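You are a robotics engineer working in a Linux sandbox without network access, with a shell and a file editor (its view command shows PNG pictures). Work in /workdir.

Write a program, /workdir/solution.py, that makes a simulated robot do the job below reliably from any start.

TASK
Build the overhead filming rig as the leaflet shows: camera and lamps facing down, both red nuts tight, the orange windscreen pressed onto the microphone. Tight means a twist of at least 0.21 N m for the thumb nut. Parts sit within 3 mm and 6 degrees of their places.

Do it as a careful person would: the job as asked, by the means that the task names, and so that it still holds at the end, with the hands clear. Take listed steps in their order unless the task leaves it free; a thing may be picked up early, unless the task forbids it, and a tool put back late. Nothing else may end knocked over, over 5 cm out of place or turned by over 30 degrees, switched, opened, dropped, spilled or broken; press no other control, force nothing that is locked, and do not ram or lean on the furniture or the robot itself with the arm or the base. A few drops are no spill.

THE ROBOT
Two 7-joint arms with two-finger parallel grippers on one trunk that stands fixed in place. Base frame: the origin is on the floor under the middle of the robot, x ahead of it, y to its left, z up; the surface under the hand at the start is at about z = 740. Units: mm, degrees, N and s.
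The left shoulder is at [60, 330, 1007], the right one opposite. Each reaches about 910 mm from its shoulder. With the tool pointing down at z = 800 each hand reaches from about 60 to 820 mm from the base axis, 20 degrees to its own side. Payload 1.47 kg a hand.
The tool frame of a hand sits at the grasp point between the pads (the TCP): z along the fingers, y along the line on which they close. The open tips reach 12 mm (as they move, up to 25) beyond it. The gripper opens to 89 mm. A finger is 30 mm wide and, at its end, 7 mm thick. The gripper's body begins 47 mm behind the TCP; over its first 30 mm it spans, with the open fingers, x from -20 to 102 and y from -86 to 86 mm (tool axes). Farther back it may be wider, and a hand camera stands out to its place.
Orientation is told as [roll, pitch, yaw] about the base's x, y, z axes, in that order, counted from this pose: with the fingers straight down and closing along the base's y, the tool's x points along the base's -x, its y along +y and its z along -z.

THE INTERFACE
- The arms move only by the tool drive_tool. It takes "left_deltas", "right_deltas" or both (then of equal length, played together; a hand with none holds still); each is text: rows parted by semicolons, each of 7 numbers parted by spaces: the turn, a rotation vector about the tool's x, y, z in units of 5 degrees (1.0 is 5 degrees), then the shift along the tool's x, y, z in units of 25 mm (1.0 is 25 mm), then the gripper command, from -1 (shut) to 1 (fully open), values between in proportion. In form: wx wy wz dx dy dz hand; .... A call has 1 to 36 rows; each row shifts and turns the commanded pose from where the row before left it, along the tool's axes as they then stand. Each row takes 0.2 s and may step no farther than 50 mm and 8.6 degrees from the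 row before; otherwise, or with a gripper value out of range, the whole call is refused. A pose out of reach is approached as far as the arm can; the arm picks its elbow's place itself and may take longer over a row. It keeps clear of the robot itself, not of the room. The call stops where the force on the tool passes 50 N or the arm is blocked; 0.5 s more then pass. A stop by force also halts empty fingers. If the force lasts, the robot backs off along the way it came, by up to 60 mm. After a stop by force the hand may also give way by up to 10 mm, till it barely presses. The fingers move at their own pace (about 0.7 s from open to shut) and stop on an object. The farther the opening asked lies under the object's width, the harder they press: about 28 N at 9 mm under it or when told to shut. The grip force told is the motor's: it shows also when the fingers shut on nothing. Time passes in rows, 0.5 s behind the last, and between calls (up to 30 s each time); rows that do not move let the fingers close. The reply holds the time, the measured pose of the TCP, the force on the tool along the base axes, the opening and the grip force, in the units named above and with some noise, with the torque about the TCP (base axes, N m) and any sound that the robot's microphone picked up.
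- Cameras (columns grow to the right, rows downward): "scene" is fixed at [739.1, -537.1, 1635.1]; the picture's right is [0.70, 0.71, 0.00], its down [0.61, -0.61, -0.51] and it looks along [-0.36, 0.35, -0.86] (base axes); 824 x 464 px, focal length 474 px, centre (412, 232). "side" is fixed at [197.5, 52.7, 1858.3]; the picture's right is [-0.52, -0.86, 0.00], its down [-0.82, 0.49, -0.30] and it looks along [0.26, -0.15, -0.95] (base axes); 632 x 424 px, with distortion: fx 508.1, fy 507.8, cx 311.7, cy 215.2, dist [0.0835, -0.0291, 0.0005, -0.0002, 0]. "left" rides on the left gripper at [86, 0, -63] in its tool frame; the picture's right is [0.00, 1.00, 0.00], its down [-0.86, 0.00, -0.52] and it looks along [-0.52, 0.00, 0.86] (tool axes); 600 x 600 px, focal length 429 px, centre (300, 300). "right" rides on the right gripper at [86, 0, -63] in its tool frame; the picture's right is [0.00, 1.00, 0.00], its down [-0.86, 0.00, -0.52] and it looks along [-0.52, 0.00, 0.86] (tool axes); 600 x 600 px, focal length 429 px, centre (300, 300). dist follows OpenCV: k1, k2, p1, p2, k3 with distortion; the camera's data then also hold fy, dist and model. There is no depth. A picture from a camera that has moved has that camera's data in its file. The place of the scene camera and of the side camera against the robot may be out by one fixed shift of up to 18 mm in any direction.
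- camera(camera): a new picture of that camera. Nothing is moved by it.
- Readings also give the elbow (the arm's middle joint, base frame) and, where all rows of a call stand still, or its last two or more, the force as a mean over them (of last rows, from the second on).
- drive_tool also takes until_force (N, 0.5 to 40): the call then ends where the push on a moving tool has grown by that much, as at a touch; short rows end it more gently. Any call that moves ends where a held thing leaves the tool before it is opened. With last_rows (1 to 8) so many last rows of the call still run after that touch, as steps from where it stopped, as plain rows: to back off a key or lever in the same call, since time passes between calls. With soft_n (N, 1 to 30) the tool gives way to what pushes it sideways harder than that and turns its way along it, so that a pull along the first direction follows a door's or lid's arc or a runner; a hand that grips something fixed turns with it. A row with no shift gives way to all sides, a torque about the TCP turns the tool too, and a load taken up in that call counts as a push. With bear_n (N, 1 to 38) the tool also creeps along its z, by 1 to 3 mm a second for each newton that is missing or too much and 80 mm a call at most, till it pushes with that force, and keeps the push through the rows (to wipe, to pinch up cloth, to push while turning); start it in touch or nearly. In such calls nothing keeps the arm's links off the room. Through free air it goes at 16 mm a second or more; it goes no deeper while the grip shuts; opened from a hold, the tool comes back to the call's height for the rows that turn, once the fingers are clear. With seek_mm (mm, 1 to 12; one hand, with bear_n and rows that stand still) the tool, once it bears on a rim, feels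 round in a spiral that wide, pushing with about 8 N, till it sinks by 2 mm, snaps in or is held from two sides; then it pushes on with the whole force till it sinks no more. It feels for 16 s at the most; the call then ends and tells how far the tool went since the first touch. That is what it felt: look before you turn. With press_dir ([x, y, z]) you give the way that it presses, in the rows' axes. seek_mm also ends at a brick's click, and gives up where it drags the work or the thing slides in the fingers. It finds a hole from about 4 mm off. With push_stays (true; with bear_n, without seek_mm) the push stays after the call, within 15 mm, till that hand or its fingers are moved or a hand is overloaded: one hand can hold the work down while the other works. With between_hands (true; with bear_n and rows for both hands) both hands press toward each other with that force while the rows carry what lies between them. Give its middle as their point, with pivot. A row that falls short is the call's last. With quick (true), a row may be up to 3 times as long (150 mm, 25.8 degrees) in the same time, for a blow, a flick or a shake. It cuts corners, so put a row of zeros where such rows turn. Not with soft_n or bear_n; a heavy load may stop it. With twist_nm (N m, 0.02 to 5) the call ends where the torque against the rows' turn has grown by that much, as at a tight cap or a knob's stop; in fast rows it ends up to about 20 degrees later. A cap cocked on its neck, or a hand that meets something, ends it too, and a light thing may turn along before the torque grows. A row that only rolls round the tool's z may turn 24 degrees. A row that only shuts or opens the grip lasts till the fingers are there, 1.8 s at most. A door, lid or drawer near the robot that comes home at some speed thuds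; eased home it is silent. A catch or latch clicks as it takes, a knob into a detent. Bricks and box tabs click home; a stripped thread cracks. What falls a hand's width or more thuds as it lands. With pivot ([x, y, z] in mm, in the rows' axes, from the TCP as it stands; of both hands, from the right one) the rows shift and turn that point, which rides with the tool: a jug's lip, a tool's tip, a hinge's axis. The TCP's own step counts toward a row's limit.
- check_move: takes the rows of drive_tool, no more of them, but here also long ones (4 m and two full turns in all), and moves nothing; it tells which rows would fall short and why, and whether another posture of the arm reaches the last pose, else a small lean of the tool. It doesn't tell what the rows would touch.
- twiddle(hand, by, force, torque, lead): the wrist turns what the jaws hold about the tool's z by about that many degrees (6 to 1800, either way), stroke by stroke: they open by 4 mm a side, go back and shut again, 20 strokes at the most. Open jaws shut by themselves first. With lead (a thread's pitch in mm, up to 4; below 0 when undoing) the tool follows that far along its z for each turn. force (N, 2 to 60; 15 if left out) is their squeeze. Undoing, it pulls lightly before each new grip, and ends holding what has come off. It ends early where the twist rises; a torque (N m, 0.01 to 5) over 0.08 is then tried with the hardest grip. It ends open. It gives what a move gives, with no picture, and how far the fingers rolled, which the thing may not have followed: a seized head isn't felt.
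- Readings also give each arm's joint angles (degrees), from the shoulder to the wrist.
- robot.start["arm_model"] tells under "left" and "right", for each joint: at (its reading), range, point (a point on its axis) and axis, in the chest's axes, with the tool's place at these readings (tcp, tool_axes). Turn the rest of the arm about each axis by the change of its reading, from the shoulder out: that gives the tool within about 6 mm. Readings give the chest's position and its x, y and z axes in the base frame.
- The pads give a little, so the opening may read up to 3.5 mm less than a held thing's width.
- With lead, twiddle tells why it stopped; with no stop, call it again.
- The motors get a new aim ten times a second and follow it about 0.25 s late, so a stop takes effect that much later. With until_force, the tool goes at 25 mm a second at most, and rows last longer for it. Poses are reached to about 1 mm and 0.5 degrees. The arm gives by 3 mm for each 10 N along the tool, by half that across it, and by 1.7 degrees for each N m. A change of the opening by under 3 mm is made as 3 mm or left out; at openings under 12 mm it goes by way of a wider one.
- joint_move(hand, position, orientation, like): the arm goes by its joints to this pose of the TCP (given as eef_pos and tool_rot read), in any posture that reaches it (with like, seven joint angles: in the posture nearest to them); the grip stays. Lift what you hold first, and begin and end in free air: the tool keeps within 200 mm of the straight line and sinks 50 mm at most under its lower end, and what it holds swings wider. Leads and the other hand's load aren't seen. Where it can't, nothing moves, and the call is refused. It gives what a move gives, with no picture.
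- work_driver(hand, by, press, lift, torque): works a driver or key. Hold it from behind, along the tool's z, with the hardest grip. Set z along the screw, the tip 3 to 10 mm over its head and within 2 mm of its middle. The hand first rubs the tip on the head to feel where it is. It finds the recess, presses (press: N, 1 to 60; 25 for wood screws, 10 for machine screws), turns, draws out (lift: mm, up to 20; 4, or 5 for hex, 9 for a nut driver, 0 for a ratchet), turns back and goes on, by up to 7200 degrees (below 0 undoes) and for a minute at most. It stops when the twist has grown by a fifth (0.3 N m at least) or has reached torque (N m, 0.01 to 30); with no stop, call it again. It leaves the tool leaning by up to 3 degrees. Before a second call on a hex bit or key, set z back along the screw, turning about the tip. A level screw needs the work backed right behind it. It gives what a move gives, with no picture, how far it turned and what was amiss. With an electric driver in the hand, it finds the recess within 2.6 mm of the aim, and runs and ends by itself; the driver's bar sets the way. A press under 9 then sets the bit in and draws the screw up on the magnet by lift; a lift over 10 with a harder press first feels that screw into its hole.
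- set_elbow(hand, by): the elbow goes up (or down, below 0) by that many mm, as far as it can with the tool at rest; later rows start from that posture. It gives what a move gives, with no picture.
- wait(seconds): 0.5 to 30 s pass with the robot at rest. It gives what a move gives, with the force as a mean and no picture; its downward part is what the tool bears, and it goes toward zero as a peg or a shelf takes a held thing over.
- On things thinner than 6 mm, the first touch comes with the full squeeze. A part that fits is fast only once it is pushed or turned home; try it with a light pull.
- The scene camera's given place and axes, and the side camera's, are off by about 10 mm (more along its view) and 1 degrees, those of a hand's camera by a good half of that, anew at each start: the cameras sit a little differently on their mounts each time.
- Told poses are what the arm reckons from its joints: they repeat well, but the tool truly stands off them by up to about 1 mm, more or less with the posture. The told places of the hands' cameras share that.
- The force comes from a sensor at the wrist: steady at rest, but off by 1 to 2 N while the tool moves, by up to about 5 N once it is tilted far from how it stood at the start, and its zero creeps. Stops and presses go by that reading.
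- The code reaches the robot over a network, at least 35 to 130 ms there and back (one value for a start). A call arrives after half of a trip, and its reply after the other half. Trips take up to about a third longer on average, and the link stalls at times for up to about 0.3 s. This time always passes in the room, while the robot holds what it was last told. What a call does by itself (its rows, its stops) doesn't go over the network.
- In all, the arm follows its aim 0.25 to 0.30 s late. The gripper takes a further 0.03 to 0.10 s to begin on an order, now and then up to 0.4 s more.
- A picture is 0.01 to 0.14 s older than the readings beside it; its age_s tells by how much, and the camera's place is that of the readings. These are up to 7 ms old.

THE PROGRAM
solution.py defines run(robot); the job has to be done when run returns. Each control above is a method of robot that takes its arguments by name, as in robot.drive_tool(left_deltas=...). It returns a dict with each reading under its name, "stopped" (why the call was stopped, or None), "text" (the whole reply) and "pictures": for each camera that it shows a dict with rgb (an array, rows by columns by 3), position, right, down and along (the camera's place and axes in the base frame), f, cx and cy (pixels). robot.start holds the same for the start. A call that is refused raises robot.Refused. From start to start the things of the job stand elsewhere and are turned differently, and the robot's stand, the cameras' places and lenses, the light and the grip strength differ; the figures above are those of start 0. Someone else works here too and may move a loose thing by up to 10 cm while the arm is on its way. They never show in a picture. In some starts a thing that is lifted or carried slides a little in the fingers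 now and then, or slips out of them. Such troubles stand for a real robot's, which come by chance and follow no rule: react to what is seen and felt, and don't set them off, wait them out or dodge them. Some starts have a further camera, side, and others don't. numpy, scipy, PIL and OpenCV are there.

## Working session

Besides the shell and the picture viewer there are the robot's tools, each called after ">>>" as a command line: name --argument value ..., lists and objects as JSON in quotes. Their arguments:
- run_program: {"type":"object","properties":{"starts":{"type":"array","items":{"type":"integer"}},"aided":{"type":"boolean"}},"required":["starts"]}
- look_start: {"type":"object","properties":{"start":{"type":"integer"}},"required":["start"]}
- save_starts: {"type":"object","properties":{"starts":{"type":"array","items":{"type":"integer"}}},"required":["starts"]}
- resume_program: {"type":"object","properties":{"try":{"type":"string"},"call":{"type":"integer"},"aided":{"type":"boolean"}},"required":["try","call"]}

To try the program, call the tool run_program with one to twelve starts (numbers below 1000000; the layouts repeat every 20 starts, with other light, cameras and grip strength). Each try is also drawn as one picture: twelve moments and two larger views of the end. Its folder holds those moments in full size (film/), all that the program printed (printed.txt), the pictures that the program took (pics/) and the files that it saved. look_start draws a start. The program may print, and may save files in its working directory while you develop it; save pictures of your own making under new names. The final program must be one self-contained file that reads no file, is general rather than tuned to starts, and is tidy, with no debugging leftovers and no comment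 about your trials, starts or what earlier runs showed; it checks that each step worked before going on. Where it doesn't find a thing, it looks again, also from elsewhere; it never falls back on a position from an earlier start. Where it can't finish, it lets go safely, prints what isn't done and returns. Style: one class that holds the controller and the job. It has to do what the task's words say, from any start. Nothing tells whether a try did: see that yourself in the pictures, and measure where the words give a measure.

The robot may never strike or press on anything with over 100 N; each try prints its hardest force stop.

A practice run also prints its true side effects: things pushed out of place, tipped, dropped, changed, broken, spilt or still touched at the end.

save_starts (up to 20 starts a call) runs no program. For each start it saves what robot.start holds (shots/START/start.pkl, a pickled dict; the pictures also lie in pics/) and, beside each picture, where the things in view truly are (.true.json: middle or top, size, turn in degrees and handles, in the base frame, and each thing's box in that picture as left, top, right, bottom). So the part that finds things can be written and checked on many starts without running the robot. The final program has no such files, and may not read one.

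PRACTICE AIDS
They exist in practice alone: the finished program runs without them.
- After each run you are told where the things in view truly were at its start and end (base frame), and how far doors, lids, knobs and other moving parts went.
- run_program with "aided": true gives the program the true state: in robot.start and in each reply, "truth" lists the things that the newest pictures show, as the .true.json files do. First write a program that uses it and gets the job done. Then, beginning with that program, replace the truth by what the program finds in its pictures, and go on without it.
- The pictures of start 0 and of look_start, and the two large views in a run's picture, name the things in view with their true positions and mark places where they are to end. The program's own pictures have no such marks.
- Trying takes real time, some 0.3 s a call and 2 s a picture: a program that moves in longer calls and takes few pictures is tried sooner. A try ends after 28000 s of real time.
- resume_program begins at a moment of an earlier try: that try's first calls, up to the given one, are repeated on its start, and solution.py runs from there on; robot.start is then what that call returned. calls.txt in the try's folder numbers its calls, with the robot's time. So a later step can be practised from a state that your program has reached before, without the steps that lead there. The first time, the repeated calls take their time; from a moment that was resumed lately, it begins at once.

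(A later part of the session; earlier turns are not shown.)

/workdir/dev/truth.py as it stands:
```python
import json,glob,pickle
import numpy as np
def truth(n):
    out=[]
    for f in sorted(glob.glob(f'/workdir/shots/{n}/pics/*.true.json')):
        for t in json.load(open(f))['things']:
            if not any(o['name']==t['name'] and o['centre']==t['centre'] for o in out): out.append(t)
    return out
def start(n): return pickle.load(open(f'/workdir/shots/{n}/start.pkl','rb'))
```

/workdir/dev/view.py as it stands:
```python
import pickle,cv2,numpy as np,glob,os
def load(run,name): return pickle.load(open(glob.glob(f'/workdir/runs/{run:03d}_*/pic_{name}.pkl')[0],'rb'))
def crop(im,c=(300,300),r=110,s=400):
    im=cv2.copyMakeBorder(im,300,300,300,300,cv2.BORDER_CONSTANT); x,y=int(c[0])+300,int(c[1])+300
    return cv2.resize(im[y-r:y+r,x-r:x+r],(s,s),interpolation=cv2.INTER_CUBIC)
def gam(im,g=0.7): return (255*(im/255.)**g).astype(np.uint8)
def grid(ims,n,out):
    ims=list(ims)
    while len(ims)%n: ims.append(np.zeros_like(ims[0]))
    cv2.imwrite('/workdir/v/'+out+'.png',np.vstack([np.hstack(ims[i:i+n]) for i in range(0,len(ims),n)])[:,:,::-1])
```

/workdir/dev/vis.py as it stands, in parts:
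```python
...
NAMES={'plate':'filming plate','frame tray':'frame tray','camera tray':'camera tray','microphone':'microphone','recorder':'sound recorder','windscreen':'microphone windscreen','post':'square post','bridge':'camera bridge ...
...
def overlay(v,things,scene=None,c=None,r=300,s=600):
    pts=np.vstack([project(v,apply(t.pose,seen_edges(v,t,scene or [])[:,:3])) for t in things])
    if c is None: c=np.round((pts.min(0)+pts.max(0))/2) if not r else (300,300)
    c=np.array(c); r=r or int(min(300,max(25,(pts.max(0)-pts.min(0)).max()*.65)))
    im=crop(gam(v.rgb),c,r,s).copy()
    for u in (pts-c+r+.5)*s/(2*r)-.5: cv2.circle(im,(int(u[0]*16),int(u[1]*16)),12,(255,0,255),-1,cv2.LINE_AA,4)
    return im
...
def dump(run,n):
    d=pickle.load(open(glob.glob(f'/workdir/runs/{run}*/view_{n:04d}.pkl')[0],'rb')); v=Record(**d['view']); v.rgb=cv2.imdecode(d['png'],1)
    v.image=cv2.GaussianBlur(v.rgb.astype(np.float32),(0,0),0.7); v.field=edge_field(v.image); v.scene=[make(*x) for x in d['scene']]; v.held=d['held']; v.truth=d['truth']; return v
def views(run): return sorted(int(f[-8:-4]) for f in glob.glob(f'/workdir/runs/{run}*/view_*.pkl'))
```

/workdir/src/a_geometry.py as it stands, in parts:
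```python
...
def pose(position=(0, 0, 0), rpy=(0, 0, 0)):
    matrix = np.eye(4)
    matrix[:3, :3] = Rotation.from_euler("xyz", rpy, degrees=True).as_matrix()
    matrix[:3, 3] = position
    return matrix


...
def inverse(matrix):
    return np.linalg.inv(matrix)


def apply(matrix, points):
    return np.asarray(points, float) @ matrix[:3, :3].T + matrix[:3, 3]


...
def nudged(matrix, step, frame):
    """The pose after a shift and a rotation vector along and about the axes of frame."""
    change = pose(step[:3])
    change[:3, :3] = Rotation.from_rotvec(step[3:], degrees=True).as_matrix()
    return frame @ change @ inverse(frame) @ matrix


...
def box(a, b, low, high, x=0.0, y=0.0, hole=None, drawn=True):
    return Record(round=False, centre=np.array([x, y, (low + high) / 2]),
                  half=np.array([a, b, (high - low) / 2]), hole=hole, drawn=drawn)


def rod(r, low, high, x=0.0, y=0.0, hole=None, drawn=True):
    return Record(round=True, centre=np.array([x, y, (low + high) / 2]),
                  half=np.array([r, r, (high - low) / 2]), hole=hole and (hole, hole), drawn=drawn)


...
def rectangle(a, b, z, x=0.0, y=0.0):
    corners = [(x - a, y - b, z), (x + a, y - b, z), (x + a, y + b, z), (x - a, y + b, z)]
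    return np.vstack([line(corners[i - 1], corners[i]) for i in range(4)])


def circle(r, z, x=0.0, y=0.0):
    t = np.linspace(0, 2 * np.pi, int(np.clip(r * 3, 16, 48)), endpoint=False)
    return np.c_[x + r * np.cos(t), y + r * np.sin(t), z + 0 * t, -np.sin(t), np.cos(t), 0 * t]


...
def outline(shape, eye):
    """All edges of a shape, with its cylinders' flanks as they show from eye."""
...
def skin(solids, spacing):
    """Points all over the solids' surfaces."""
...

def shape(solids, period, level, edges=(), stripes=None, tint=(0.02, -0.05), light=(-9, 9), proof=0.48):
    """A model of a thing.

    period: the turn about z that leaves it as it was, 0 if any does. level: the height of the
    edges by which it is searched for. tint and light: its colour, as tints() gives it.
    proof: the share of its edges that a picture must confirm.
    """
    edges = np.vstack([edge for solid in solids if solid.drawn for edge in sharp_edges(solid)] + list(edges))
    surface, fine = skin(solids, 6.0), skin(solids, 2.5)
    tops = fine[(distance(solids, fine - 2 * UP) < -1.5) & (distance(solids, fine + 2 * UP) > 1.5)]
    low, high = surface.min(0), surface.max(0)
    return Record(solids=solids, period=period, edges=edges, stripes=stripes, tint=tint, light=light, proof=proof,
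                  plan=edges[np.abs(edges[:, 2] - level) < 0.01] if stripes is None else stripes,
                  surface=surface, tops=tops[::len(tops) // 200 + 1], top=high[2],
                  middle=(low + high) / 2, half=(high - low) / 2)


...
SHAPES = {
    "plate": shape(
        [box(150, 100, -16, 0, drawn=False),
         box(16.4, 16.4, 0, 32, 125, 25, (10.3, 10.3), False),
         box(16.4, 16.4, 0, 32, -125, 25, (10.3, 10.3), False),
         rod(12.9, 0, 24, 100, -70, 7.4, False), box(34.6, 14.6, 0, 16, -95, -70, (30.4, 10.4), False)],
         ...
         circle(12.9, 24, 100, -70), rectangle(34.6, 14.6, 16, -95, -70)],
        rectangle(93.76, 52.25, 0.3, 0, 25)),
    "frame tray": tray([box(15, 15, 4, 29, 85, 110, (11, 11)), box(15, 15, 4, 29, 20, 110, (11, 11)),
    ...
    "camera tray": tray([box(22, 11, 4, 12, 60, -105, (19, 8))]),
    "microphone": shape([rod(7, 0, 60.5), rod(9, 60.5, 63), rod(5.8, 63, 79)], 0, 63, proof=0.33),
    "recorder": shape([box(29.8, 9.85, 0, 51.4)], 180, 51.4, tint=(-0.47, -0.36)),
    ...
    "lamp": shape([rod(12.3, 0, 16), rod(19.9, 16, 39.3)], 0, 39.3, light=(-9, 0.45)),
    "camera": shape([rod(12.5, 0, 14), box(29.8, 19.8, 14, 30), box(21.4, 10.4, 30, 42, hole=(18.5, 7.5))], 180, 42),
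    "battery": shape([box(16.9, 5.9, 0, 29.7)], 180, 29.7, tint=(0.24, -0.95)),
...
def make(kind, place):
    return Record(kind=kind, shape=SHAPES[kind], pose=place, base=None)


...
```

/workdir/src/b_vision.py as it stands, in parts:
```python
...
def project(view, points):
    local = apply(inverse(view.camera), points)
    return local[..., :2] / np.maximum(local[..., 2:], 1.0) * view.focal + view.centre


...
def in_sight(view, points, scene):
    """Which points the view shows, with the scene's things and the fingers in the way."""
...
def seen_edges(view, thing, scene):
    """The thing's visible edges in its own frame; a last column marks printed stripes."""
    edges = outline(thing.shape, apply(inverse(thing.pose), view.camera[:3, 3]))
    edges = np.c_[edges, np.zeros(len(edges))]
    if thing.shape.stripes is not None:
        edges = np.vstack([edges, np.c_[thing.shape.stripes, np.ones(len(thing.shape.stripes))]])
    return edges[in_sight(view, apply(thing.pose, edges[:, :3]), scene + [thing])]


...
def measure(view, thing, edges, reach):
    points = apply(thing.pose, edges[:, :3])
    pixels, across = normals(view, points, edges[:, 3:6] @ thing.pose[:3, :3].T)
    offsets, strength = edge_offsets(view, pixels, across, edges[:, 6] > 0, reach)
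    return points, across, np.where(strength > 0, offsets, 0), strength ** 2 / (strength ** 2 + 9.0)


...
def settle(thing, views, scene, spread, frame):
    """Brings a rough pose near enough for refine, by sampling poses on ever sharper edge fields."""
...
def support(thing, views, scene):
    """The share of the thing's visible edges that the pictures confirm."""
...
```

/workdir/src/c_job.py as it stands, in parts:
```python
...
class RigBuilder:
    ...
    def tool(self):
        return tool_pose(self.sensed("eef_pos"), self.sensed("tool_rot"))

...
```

```bash
cd /workdir; dev/ls 023 900 | grep -v 'track plate'| sed 's/ \[[^]]*\] \[[^]]*\] moved/ moved/'; dev/lg | grep -E 'soft_n|heard' | sed 's/ e\[[^]]*\]//; s/the commanded pose.*//; s/J\[[^]]*\]//' | cut -c1-220
```

```text
PLAN diffuser right w 42 tilt 0 0.6s
track diffuser True [0.61, 0.62] moved [-0.1  0.4 -0.1] [ 0.  0. -0.] vs truth [-0.1  0.3  0.5] tilt 0
hold diffuser 0.44 0.44 d[ 0.2 -0.   0.1] r[-0.1 -0.4 -0. ] vs truth [-0.5  0.4  0.1] tilt 0
hold diffuser 0.43 0.43 d[ 0.2 -0.  -0. ] r[-0.  -0.1 -0. ] vs truth [-0.1  0.3 -0.2] tilt 1
track bridge True [0.71, 0.72] moved [0.2 0.1 0.2] [ 0.9  0.1 -0. ] vs truth [-0.4 -0.3  1.2] tilt 0
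INSERT diffuser 0.006268175558261646
track diffuser True [0.59, 0.65] moved [-0.5 -0.4 -0.3] [0.5 0.2 0. ] vs truth [-0.1  0.1  0.2] tilt 0
PLAN diffuser right w 42 tilt 0 0.7s
track diffuser True [0.64, 0.65] moved [ 0.4  0.  -0.4] [-0.   0.1 -0. ] vs truth [-0.  -0.4  0.3] tilt 0
hold diffuser 0.46 0.46 d[ 0.1 -0.   0. ] r[-0.  -0.2  0. ] vs truth [ 0.2 -0.9 -1. ] tilt 0
hold diffuser 0.42 0.46 d[ 1.5 -0.  -1. ] r[-0.1 -2.8  0. ] vs truth [-1.3  0.3 -1.5] tilt 1
track bridge True [0.63, 0.63] moved [ 0.   0.4 -0.2] [ 0.7 -0.3  0.1] vs truth [-0.5  0.1  1. ] tilt 0
INSERT diffuser -1.2345134120516832
track diffuser True [0.68, 0.69] moved [-0.1 -0.3  0.1] [ 0.  -0.1  0. ] vs truth [-0.7  0.3 -0.1] tilt 0
== checkpoint 186 
PLAN lamp right w 40 tilt 0 0.3s
track lamp True [0.69, 0.63] moved [ 0.2 -0.5  0.1] [-0.1 -0.2  0. ] vs truth [-0.5 -0.8 -0.9] tilt 0
hold lamp 0.24 0.51 d[ 8.4 -0.4 -1.5] r[  0.2 -12.   -0. ] vs truth [-2.7 -3.3 -2.9] tilt 0
hold lamp 0.5 0.5 d[ 0.1  0.  -0. ] r[-0.  -0.1  0. ] vs truth [-3.4  2.2 -3.7] tilt 12
track diffuser True [0.85, 0.79] moved [ 0.5 -0.6 -0. ] [ 0. -0.  0.] vs truth [-0.5 -0.2 -0.8] tilt 0
INSERT lamp 11.714212119408103
track lamp True [0.2, 0.38] moved [-5.6 -0.4 -1.1] [ 0.6  1.2 -0. ] vs truth [ 2.6 -1.6  1.8] tilt 26
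PLAN lamp right w 40 tilt 0 0.3s
track lamp True [0.73, 0.64] moved [-0.1  0.3 -0.2] [ 0.  -0.3 -0. ] vs truth [-0.4  0.2 -0.9] tilt 0
hold lamp 0.62 0.62 d[0.7 0.  0.6] r[ 0. -1.  0.] vs truth [-1.   0.3 -0.6] tilt 0
hold lamp 0.57 0.57 d[ 0.1 -0.  -0.1] r[ 0. -0. -0.] vs truth [-0.8 -0.  -1.2] tilt 1
track diffuser True [0.79, 0.78] moved [-0.1 -0.2  0.2] [ 0.  -0.1  0. ] vs truth [-0.4 -0.1 -0.2] tilt 0
INSERT lamp 0.6064329765204093
track lamp True [0.76, 0.67] moved [-0.3 -0.  -0.3] [ 0.2 -0.   0. ] vs truth [ 0.   0.2 -0.9] tilt 0
== checkpoint 238 
PLAN camera left w 21 tilt 0 0.0s
track camera True [0.61, 0.69] moved [ 0.6  1.3 -0.1] [ 0.4 -0.2 -0. ] vs truth [0.6 0.4 1.1] tilt 0
hold camera 0.5 0.59 d[-0.5 -0.1  0.2] r[-0.  -0.5 -0. ] vs truth [0.  0.3 0.9] tilt 0
Traceback (most recent call last):
  File "solution.py", line 1143, in run
    try: experiment(d)
         ~~~~~~~~~~^^^
  File "solution.py", line 1136, in experiment
    c=d.fit('camera',[bridge],(0,0,-6)); d.save(); d.fit('battery',[c],(0,0,30)); d.save()
  File "solution.py", line 1063, in fit
    self.insert(self.bring(seat))
                ~~~~~~~~~~^^^^^^
  File "solution.py", line 1028, in bring
    self.travel(shifted(home, (depth + 25) * UP + 25 * back))
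    ~~~~~~~~~~~^^^^^^^^^^^^^^^^^^^^^^^^^^^^^^^^^^^^^^^^^^^^^^
  File "solution.py", line 787, in travel
    self.jump(waypoint)
    ~~~~~~~~~^^^^^^^^^^
  File "solution.py", line 739, in jump
    raise Setback("the hand was stopped on its way")
<run_path>.Setback: the hand was stopped on its way

  #156 t220.3 r drive9 {'until_force': 12, 'soft_n': 3} p[523.6, -49.1, 948.8] [-0.7, -0.2, 154.3] F[-1.7, -1.5, 8.5] T[-0.09, 0.15, -0.02] w42.0 
  #182 t256.7 r drive9 {'until_force': 12, 'soft_n': 3} p[382.9, -58.9, 949.1] [-1.2, 2.1, 154.1] F[-1.6, -0.8, 6.7] T[0.0, 0.17, -0.02] w41.2 
  #208 t290.4 r drive9 {'until_force': 12, 'soft_n': 3} p[524.1, -49.2, 973.4] [-1.6, 12.1, 154.0] F[0.0, -1.0, 0.7] T[0.13, 0.05, 0.01] w39.2  stopped in row 8 (right hand): the force on the tool changed by as much as w
  #234 t322.2 r drive9 {'until_force': 12, 'soft_n': 3} p[384.5, -59.5, 959.1] [-1.2, -0.1, 154.4] F[-0.4, -0.8, 0.5] T[0.05, 0.05, -0.02] w40.0  stopped in row 9 (right hand): the force on the tool changed by as much as
  #254 t350.0 l joint  p[371.5, -214.1, 913.6] [-1.5, -3.9, 135.2] F[-0.6, 1.5, -7.9] T[-0.1, -0.07, 0.01] w0.0  heard: thud stopped (left hand): the held thing left the tool; 
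```

```bash
cd /workdir && dev/lg 023 | grep -E 'picture|^hold|^PLAN' | tr '\n' ' ' | sed 's/picture//g; s/vs truth[^#P]*//g' | cut -c1-900; cat > /tmp/a.py <<'EOF'
exec(open('/workdir/dev/vis.py').read())
ims=[]
V=views('023')
for n in V:
    v=dump('023',n)
    if v.held:
        k,ih=v.held; P=v.tool@ih
        print(n,k,[(x['centre'],x['size']) for x in v.truth if x['name']==NAMES[k] and np.linalg.norm(x['centre']-P[:3,3])<40],apply(P,SHAPES[k].middle))
        if n in (V[1],V[9],V[13],V[17]): ims.append(overlay(v,[make(k,P)],[],r=0,s=450))
for n,k in ((V[0],'diffuser'),(V[8],'lamp'),(V[15],'lamp'),(V[16],'camera')):
    v=dump('023',n); t=min([t for t in v.scene if t.kind==k],key=lambda t:np.linalg.norm(t.pose[:3,3]-v.tool[:3,3]))
    ims.append(overlay(v,[t],[u for u in v.scene if u is not t],r=0,s=450))
grid(ims,4,'out')
EOF
python3 /tmp/a.py
```

```text
PLAN diffuser right w 42 tilt 0 0.6s   #139    #148  hold diffuser 0.44 0.44 d[ 0.2 -0.   0.1] r[-0.1 -0.4 -0. ] #152  hold diffuser 0.43 0.43 d[ 0.2 -0.  -0. ] r[-0.  -0.1 -0. ] #160  PLAN diffuser right w 42 tilt 0 0.7s   #165    #174  hold diffuser 0.46 0.46 d[ 0.1 -0.   0. ] r[-0.  -0.2  0. ] #178  hold diffuser 0.42 0.46 d[ 1.5 -0.  -1. ] r[-0.1 -2.8  0. ] #186  PLAN lamp right w 40 tilt 0 0.3s   #191    #200  hold lamp 0.24 0.51 d[ 8.4 -0.4 -1.5] r[  0.2 -12.   -0. ] #204  hold lamp 0.5 0.5 d[ 0.1  0.  -0. ] r[-0.  -0.1  0. ] #212  PLAN lamp right w 40 tilt 0 0.3s   #217    #226  hold lamp 0.62 0.62 d[0.7 0.  0.6] r[ 0. -1.  0.] #230  hold lamp 0.57 0.57 d[ 0.1 -0.  -0.1] r[ 0. -0. -0.] #238  PLAN camera left w 21 tilt 0 0.0s   #244    #253  hold camera 0.5 0.59 d[-0.5 -0.1  0.2] r[-0.  -0.5 -0. ] 
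148 diffuser [([389.0, -371.0, 796.0], [42.0, 42.0, 25.0])] [ 388.6  -370.62  795.93]
152 diffuser [([500.0, -37.0, 962.0], [42.0, 42.0, 25.0])] [499.99 -36.74 961.86]
174 diffuser [([382.0, -296.0, 797.0], [42.0, 42.0, 25.0])] [ 382.19 -296.9   795.93]
178 diffuser [([361.0, -48.0, 963.0], [42.0, 42.0, 25.0])] [360.45 -48.07 962.47]
200 lamp [([488.0, -288.0, 804.0], [40.0, 40.0, 40.0])] [ 487.81 -287.83  802.96]
204 lamp [([503.0, -40.0, 981.0], [40.0, 40.0, 40.0])] [499.73 -37.79 977.31]
226 lamp [([494.0, -362.0, 804.0], [40.0, 40.0, 40.0])] [ 493.17 -362.02  802.76]
230 lamp [([362.0, -49.0, 978.0], [40.0, 40.0, 40.0])] [361.28 -49.06 976.85]
253 camera [([286.0, -324.0, 806.0], [60.0, 40.0, 42.0])] [ 285.91 -323.04  806.62]
```

View /workdir/v/out.png

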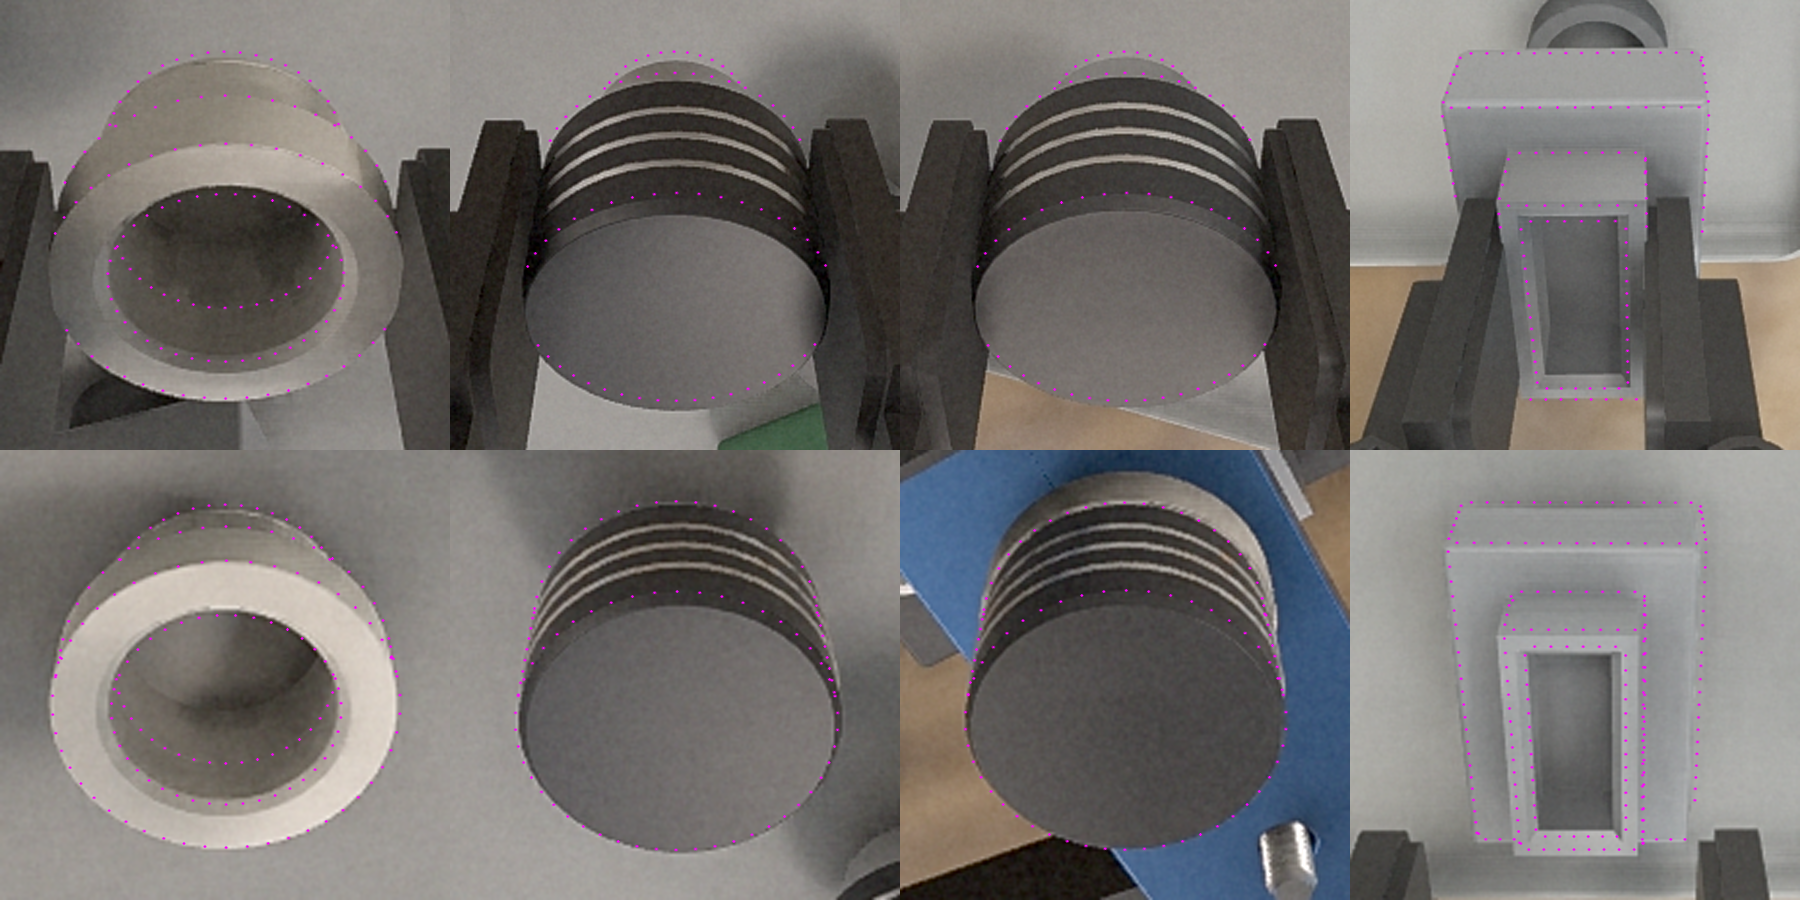

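```bash
cd /workdir && python3 - <<'EOF'
s=open('src/a_geometry.py').read()
s=s.replace('''def shape(solids, period, level, edges=(), stripes=None, tint=(0.02, -0.05), light=(-9, 9), proof=0.48):''','''def shape(solids, period, level, edges=(), stripes=(), tint=(0.02, -0.05), light=(-9, 9), proof=0.48):''')
s=s.replace('''    surface, fine = skin(solids, 6.0), skin(solids, 2.5)
''','''    stripes = np.vstack([np.empty((0, 6)), *stripes])
    lines, surface, fine = np.vstack([edges, stripes]), skin(solids, 6.0), skin(solids, 2.5)
''')
s=s.replace("plan=edges[np.abs(edges[:, 2] - level) < 0.01] if stripes is None else stripes,","plan=lines[np.abs(lines[:, 2] - level) < 0.01],")
s=s.replace("        360, 0,\n","        360, 0.3,\n").replace("        rectangle(93.76, 52.25, 0.3, 0, 25)),","        [rectangle(93.76, 52.25, 0.3, 0, 25)]),")
open('src/a_geometry.py','w').write(s)
s=open('src/b_vision.py').read()
s=s.replace('''    edges = np.c_[edges, np.zeros(len(edges))]
    if thing.shape.stripes is not None:
        edges = np.vstack([edges, np.c_[thing.shape.stripes, np.ones(len(thing.shape.stripes))]])
''','''    edges = np.c_[np.vstack([edges, thing.shape.stripes]), np.repeat([0, 1], [len(edges), len(thing.shape.stripes)])]
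''')
open('src/b_vision.py','w').write(s)
EOF
cat > dev/fitshape.py <<'EOF'
exec(open('/workdir/dev/vis.py').read())
import os
def samples(kind,runs,maxd=260,limit=24):
    out=[]
    for r in runs:
        for n in views(r):
            d=pickle.load(open(glob.glob(f'/workdir/runs/{r}*/view_{n:04d}.pkl')[0],'rb'))
            if not d['truth']: continue
            for T in d['truth']:
                if T['name']!=NAMES[kind] or T['tilt']>2: continue
                c=np.array(T['centre']); loc=apply(inverse(d['view']['camera']),c)
                if np.linalg.norm(loc)>maxd or loc[2]<30 or np.abs(loc[:2]/loc[2]).max()>0.55: continue
                out.append((r,n,T))
    out=[out[int(i)] for i in np.unique(np.linspace(0,len(out)-1,limit).round())]
    res=[]
    for r,n,T in out:
        v=dump(r,n); v.tag=f'{r}:{n}'
        res.append((v,pose(np.subtract(T['centre'],(0,0,T['size'][2]/2)),(0,0,T['yaw'])),T))
    return res
def scene_for(v,kind,P):
    sc=[t for t in v.scene if not (t.kind==kind and np.linalg.norm(t.pose[:3,3]-P[:3,3])<25)]
    if v.held:
        hp=v.tool@v.held[1]
        sc=[t for t in sc if not (t.kind==v.held[0] and t.pose[2,3]>760 and t.kind not in('post',) and False)]
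        if v.held[0]!=kind or np.linalg.norm(hp[:3,3]-P[:3,3])>25: sc.append(make(v.held[0],hp))
    return sc
def fit(kind,f,x0,S,sig=1.0,iters=(3,3,2,2,1.5,1.5),turn=0):
    x=np.array(x0,float); x0=x.copy(); sig=np.broadcast_to(sig,x.shape); n=len(x)
    def edges(sh,v,P):
        e=outline(sh,apply(inverse(P),v.camera[:3,3])); return np.c_[np.vstack([e,sh.stripes]),np.repeat([0,1],[len(e),len(sh.stripes)])]
    sh=f(*x); things=[]
    spread=np.array([.7,.7,.6,.5,.5,1 if sh.period else 1e-3])
    for v,P,T in S:
        P=P@pose(rpy=(0,0,turn)); t=Record(kind=kind,shape=sh,pose=P); sc=scene_for(v,kind,P); settle(t,[v],sc,spread,P); things.append((t,sc,P))
    for reach in iters:
        sh=f(*x); d=[f(*(x+1e-5*np.eye(n)[k])) for k in range(n)]; A=np.diag(1/sig**2); b=-(x-x0)/sig**2
        blocks=[]
        for (v,_,T),(t,sc,P0) in zip(S,things):
            t.shape=sh; e=edges(sh,v,t.pose); m=in_sight(v,apply(t.pose,e[:,:3]),sc+[t])
            if m.sum()<8: blocks.append(None); continue
            pts,ac,off,w=measure(v,t,e[m],reach); px=project(v,pts); w=w/(1+(3*off/reach)**2)/4
            Js=np.stack([((project(v,apply(t.pose,edges(k,v,t.pose)[m,:3]))-px)*ac).sum(1)/1e-5 for k in d],1)
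            Jp=np.stack([((project(v,apply(nudged(t.pose,1e-3*np.eye(6)[k],t.pose),e[m,:3]))-px)*ac).sum(1)/1e-3 for k in range(6)],1)
            D=inverse(P0)@t.pose; cur=np.r_[D[:3,3],Rotation.from_matrix(D[:3,:3]).as_rotvec(degrees=True)]
            App=Jp.T@(Jp*w[:,None])+np.diag(1/spread**2); bp=Jp.T@(off*w)-cur/spread**2; Aps=Jp.T@(Js*w[:,None])
            A+=Js.T@(Js*w[:,None])-Aps.T@np.linalg.solve(App,Aps); b+=Js.T@(off*w)-Aps.T@np.linalg.solve(App,bp); blocks.append((App,bp,Aps))
        dx=np.linalg.solve(A,b); x+=dx
        for B,(t,sc,P0) in zip(blocks,things):
            if B: t.pose=nudged(t.pose,np.linalg.solve(B[0],B[1]-B[2]@dx),t.pose)
    sh=f(*x)
    for t,_,_ in things: t.shape=sh
    err=np.array([t.pose[:3,3]-P0[:3,3] for t,_,P0 in things])
    print(kind,len(S),S[0][2]['size'],dict(zip(f.__code__.co_varnames,x.round(2).tolist())),'\n  support',np.array([support(t,[v],sc) for (v,_,_),(t,sc,_) in zip(S,things)]),'err',err.mean(0),err.std(0))
    return [(v,t,sc) for (v,_,_),(t,sc,_) in zip(S,things)]
def show(R,idx,s=450): return [overlay(R[i][0],[R[i][1]],R[i][2],r=0,s=s) for i in idx]
EOF
cat > /tmp/a.py <<'EOF'
exec(open('/workdir/dev/fitshape.py').read())
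ims=[]
S=samples('lamp',['023'],200)
f=lambda rs,r0,zb,rh,zc,rt,s1,s2,s3: shape([rod(rs,1.5,zb,drawn=False),rod(rh,zb,zc),rod(rt,zc,40,drawn=False)],0,40,[circle(rt,40),circle(rs,r0)],[circle(rh,z) for z in (s1,s2,s3)])
R=fit('lamp',f,[12.3,1.5,16.2,19.9,38.5,18.7,22.3,27.3,32.3],S); ims+=show(R,(0,1,2,len(R)-1))
S=samples('diffuser',['023'],200)
f=lambda rs,z0,zb,rh,zt,ri,zi,ro: shape([rod(rs,z0,zb,hole=ri,drawn=False),rod(rh,zb,zt,hole=ro,drawn=True)],0,zt,[circle(rs,z0),circle(ri,zi)])
R=fit('diffuser',f,[16.2,1.5,16,21,25,13.2,23.3,14.8],S); ims+=show(R,(0,1,2,len(R)-1))
grid(ims,4,'out')
EOF
python3 /tmp/a.py
```

```text
lamp 6 [40.0, 40.0, 40.0] {'rs': 12.8, 'r0': 1.52, 'zb': 16.43, 'rh': 20.07, 'zc': 38.61, 'rt': 18.93, 's1': 22.5, 's2': 27.52, 's3': 32.54} 
  support [0.77 0.73 0.78 0.76 0.67 0.78] err [-0.26 -0.23  0.13] [0.23 0.18 0.22]
diffuser 14 [42.0, 42.0, 25.0] {'rs': 16.82, 'z0': 2.58, 'zb': 16.34, 'rh': 20.93, 'zt': 25.3, 'ri': 13.97, 'zi': 23.8, 'ro': 15.41} 
  support [0.81 0.83 0.82 0.76 0.75 0.81 0.82 0.75 0.74 0.82 0.83 0.73 0.83 0.69] err [-0.15 -0.08  0.06] [0.29 0.26 0.24]
```

View /workdir/v/out.png

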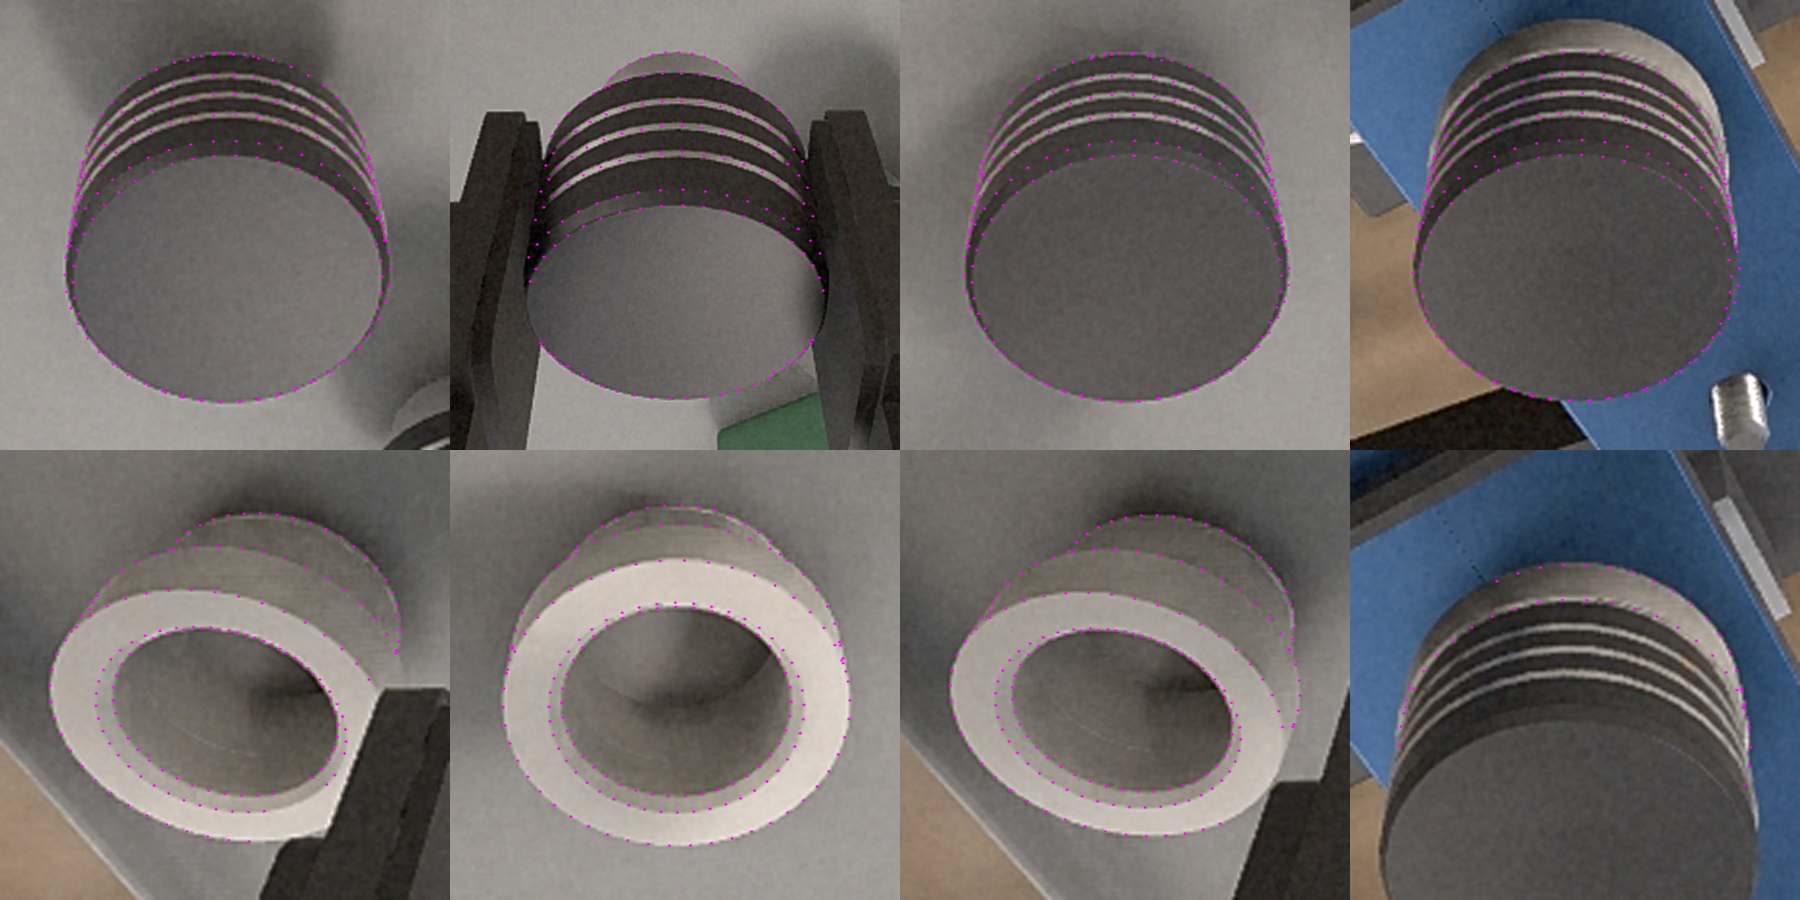

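```bash
cd /workdir && cat > /tmp/a.py <<'EOF'
exec(open('/workdir/dev/fitshape.py').read())
ims=[]
S=samples('microphone',['016'],200)
f=lambda r,z0,zc,rc,zd,rh,zt,rt: shape([rod(r,z0,zc),rod(rc,zc,zd),rod(rh,zd,zt),rod(rt,zt,80,drawn=False)],0,zd,[circle(rt,80)])
R=fit('microphone',f,[7,1.5,60.5,9,63,6,78,4.6],S); ims+=show(R,(0,1,len(R)-2),360)
S=samples('windscreen',['016','020'],200)
f=lambda r,z0,z1,r2,z2,r3,z3: shape([rod(r,z0,z1),rod(r2,z1,z2,drawn=False),rod(r3,z2,z3,drawn=False)],0,z1,[circle(r2,z2),circle(r3,z3)])
R=fit('windscreen',f,[13.7,0,25.4,10,31.4,5,34.4],S); ims+=show(R,(0,1,len(R)-1),360)
S=samples('post',['017','019'],260)
f=lambda a,z0,z1,r,z2,r2,z3: shape([box(a,a,z0,z1),rod(r,z1,z2),rod(r2,z2,z3,drawn=False)],90,z1,[circle(r2,z3)])
R=fit('post',f,[9.95,1,160,3.8,177,3,178],S); ims+=show(R,(0,1,len(R)-1),360)
S=samples('recorder',['016','023'],220)
f=lambda a,b,z0,z1,c,z2: shape([box(a,b,z0,z1),box(a-c,b-c,z1,z2,drawn=False)],180,z2,[rectangle(a-c,b-c,z2)])
R=fit('recorder',f,[30,10,1,51,1,52],S); ims+=show(R,(0,1,2),360)
S=samples('nut',['020','021'],200)
f=lambda r,z0,z1,r2,z2: shape([rod(r,z0,z1),rod(r2,z1,z2,drawn=False)],0,z2,[circle(r2,z2)])
R=fit('nut',f,[14,0,14.2,13.3,17],S); ims+=show(R,(0,1),360)
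S=samples('bridge',['019','020','021','023'],260)
f=lambda a,b,t,fa,fb,ft,ha,hb,r1,r2,r3: shape([box(a,b,0,t),box(fa,fb,t,ft,hole=(ha,hb))],180,t,[circle(r,t,x) for x,r in ((-125,r1),(-70,r2),(0,r3),(70,r2),(125,r1))])
R=fit('bridge',f,[142.9,26.8,8,34.5,24.5,17,31.5,21.5,4.5,17.3,13.3],S); ims+=show(R,(0,),360)
grid(ims,5,'out')
EOF
python3 /tmp/a.py
```

```text
Traceback (most recent call last):
  File "/tmp/a.py", line 5, in <module>
    R=fit('microphone',f,[7,1.5,60.5,9,63,6,78,4.6],S); ims+=show(R,(0,1,len(R)-2),360)
  File "<string>", line 42, in fit
IndexError: boolean index did not match indexed array along axis 0; size of axis is 204 but size of corresponding boolean axis is 206
```

View /workdir/v/out.png

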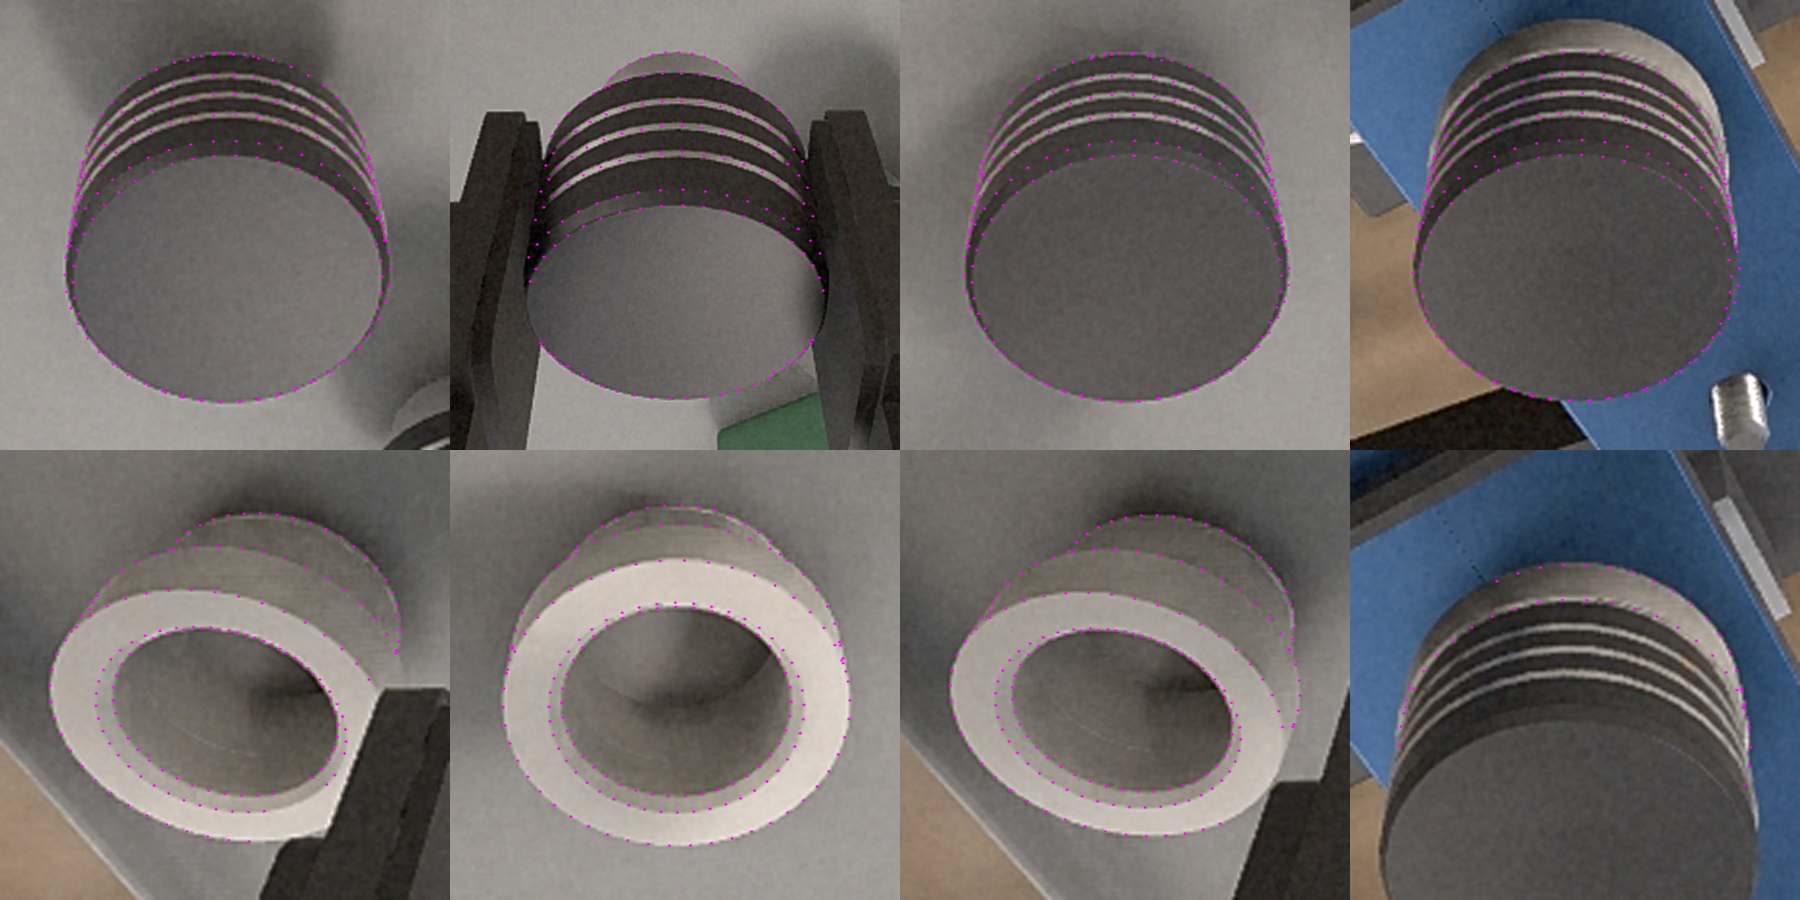

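```bash
cd /workdir && sed -i 's/x=np.array(x0,float); x0=x.copy()/x=np.array(x0,float)+np.random.default_rng(0).uniform(.001,.01,len(x0)); x0=x.copy()/' dev/fitshape.py && python3 /tmp/a.py
```

```text
microphone 6 [18.0, 18.0, 80.0] {'r': 6.93, 'z0': 1.41, 'zc': 60.42, 'rc': 9.07, 'zd': 63.29, 'rh': 5.97, 'zt': 77.85, 'rt': 4.5} 
  support [0.65 0.64 0.8  0.69 0.67 0.39] err [-0.05  0.6   0.23] [0.12 0.2  0.19]
windscreen 5 [28.0, 28.0, 34.0] {'r': 13.57, 'z0': -0.01, 'z1': 25.38, 'r2': 9.98, 'z2': 31.43, 'r3': 4.99, 'z3': 34.44} 
  support [0.56 0.45 0.48 0.58 0.65] err [-0.14  0.22  0.  ] [0.19 0.3  0.21]
post 18 [20.0, 20.0, 178.0] {'a': 9.88, 'z0': 1.19, 'z1': 160.65, 'r': 3.83, 'z2': 177.42, 'r2': 3.0, 'z3': 178.78} 
  support [0.75 0.71 0.66 0.7  0.55 0.73 0.78 0.76 0.79 0.64 0.67 0.49 0.67 0.72 0.62 0.74 0.76 0.71] err [-0.19  0.52  0.04] [0.22 0.31 0.08]
recorder 6 [60.0, 20.0, 52.0] {'a': 29.43, 'b': 9.84, 'z0': 1.56, 'z1': 50.67, 'c': 0.9, 'z2': 52.22} 
  support [0.7  0.66 0.5  0.57 0.65 0.45] err [-0.2  -0.04  0.03] [0.26 0.14 0.22]
nut 16 [28.0, 28.0, 17.0] {'r': 14.43, 'z0': 0.75, 'z1': 15.13, 'r2': 13.25, 'z2': 17.15} 
  support [0.71 0.63 0.63 0.66 0.61 0.54 0.57 0.65 0.49 0.73 0.69 0.61 0.65 0.67 0.58 0.68] err [ 0.   -0.07  0.04] [0.22 0.25 0.16]
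bridge 11 [286.0, 54.0, 17.0] {'a': 142.83, 'b': 26.79, 't': 8.3, 'fa': 34.52, 'fb': 24.5, 'ft': 17.43, 'ha': 32.5, 'hb': 22.39, 'r1': 4.66, 'r2': 17.58, 'r3': 13.5} 
  support [0.82 0.84 0.83 0.8  0.76 0.78 0.69 0.64 0.76 0.64 0.66] err [-0.05  0.26  0.22] [0.3  0.64 0.22]
```

View /workdir/v/out.png

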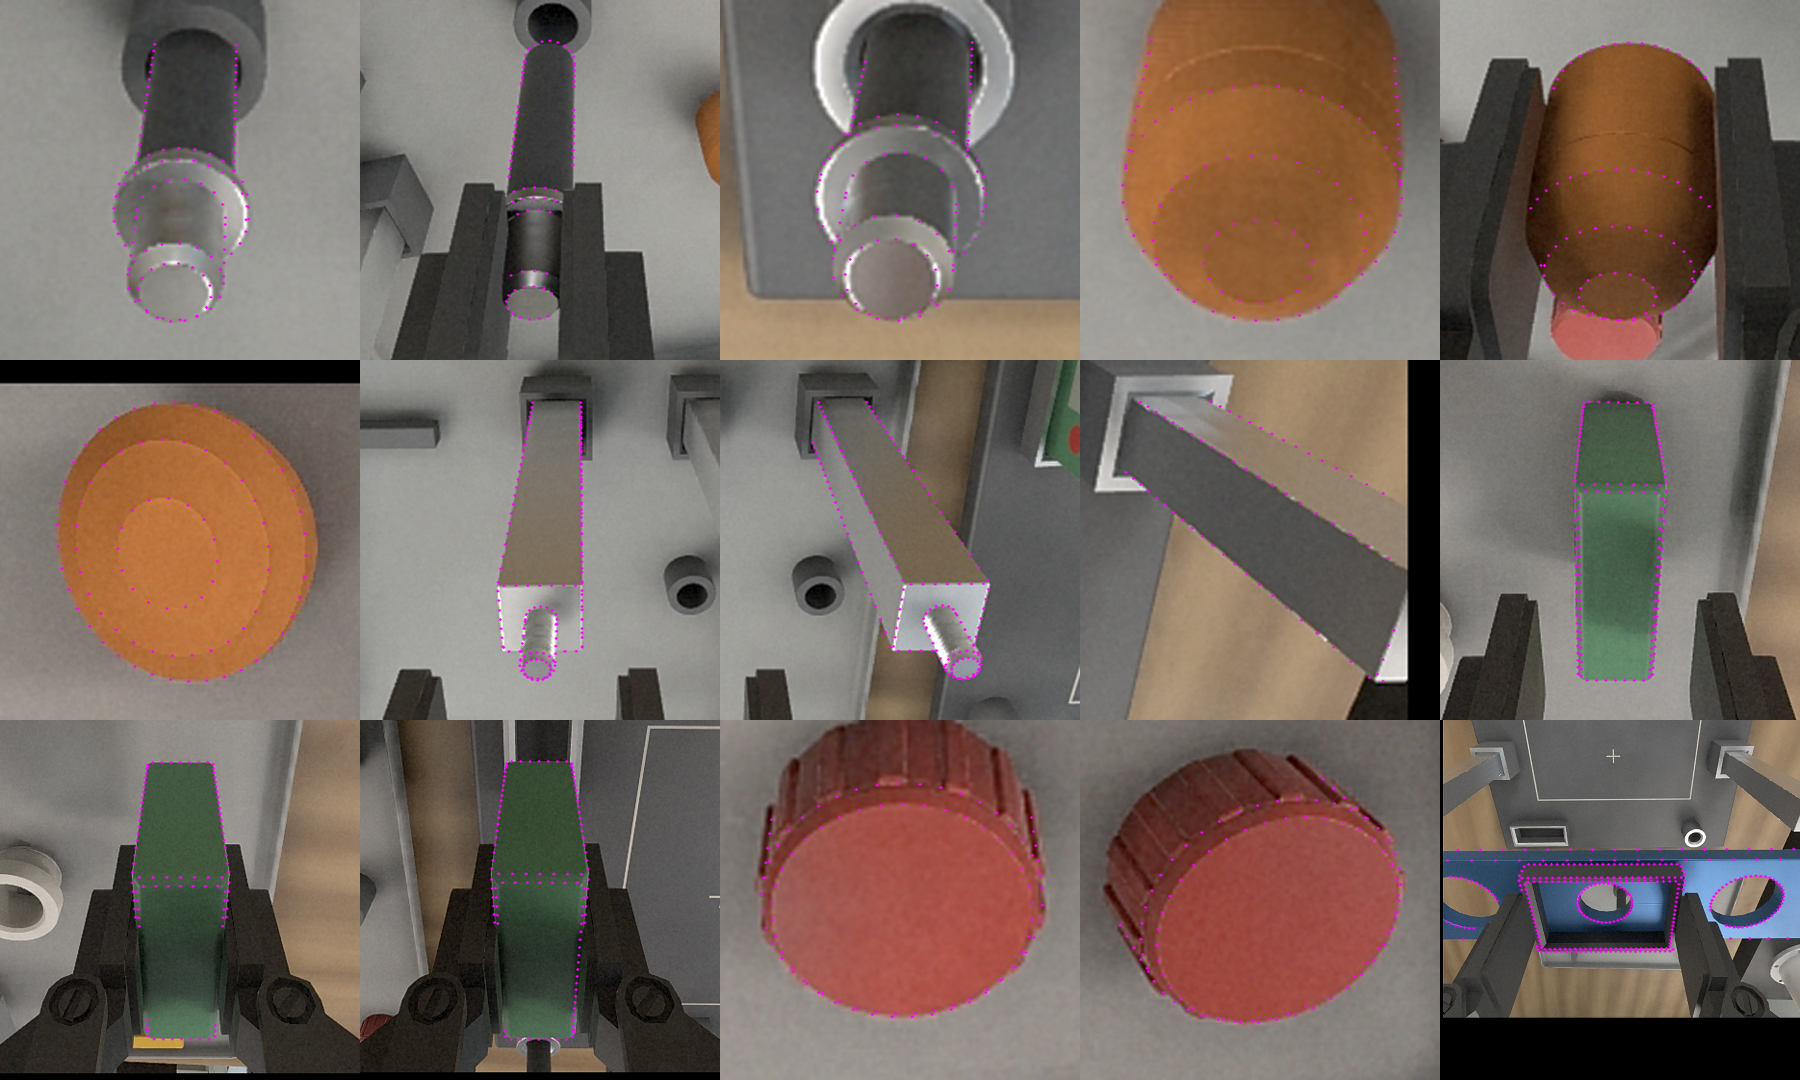

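```bash
cd /workdir && python3 - <<'EOF'
s=open('src/a_geometry.py').read()
a=s.index('    "microphone": shape('); b=s.index('    "camera": shape(')
s=s[:a]+'''    "microphone": shape([rod(7, 1.5, 60.3), rod(9, 60.3, 63.1), rod(6, 63.1, 77.8), rod(4.5, 0, 80)], 0, 63.1,
                        proof=0.33),
    "recorder": shape([box(29.5, 9.85, 1.5, 50.7), box(28.6, 8.9, 0, 52)], 180, 50.7, tint=(-0.47, -0.36)),
    "windscreen": shape([rod(13.6, 0, 25.4), rod(10, 20, 31.4), rod(5, 20, 34.4)], 0, 25.4, tint=(0.63, -0.82)),
    "post": shape([box(9.9, 9.9, 1.2, 160), rod(3.8, 160, 176.8), rod(3, 0, 178)], 90, 160),
    "bridge": shape([box(142.9, 26.8, 0, 8), box(34.5, 24.5, 8, 17.2, hole=(32.4, 22.4))], 180, 8,
                    [circle(r, 8, x) for x, r in ((-125, 4.6), (-70, 17.5), (0, 13.5), (70, 17.5), (125, 4.6))],
                    tint=(-0.55, 0.44)),
    "nut": shape([rod(14.2, 0.4, 14.8), rod(13.3, 0, 17)], 0, 17, tint=(0.95, -0.14)),
    "diffuser": shape([rod(16.9, 0, 16.2, hole=15.4, drawn=False), rod(21, 16.2, 25.2, hole=15.4)], 0, 25.2,
                      [circle(16.9, 2.5), circle(14, 23.7)], light=(0.45, 9)),
    "lamp": shape([rod(12.9, 1.5, 16.3), rod(11.4, 0, 20), rod(20, 16.3, 38.6), rod(18.9, 20, 40)], 0, 40,
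                  stripes=[circle(20, z) for z in (22.4, 27.4, 32.4)], light=(-9, 0.45)),
'''+s[b:]
open('src/a_geometry.py','w').write(s)
EOF
for d in runs/010_*; do echo $d $(ls -l --time-style=+%H:%M:%S $d/pic_*.pkl | awk '{print $6}' | sort | sed -n '1p;$p'); done
```

```text
runs/010_start1 11:21:56 11:23:13
runs/010_start11 11:21:59 11:23:17
runs/010_start17 11:22:42 11:23:43
runs/010_start18 11:22:49 11:23:52
runs/010_start25 11:22:48 11:23:50
runs/010_start3 11:22:42 11:23:43
runs/010_start6 11:22:01 11:23:18
runs/010_start8 11:22:00 11:23:20
```

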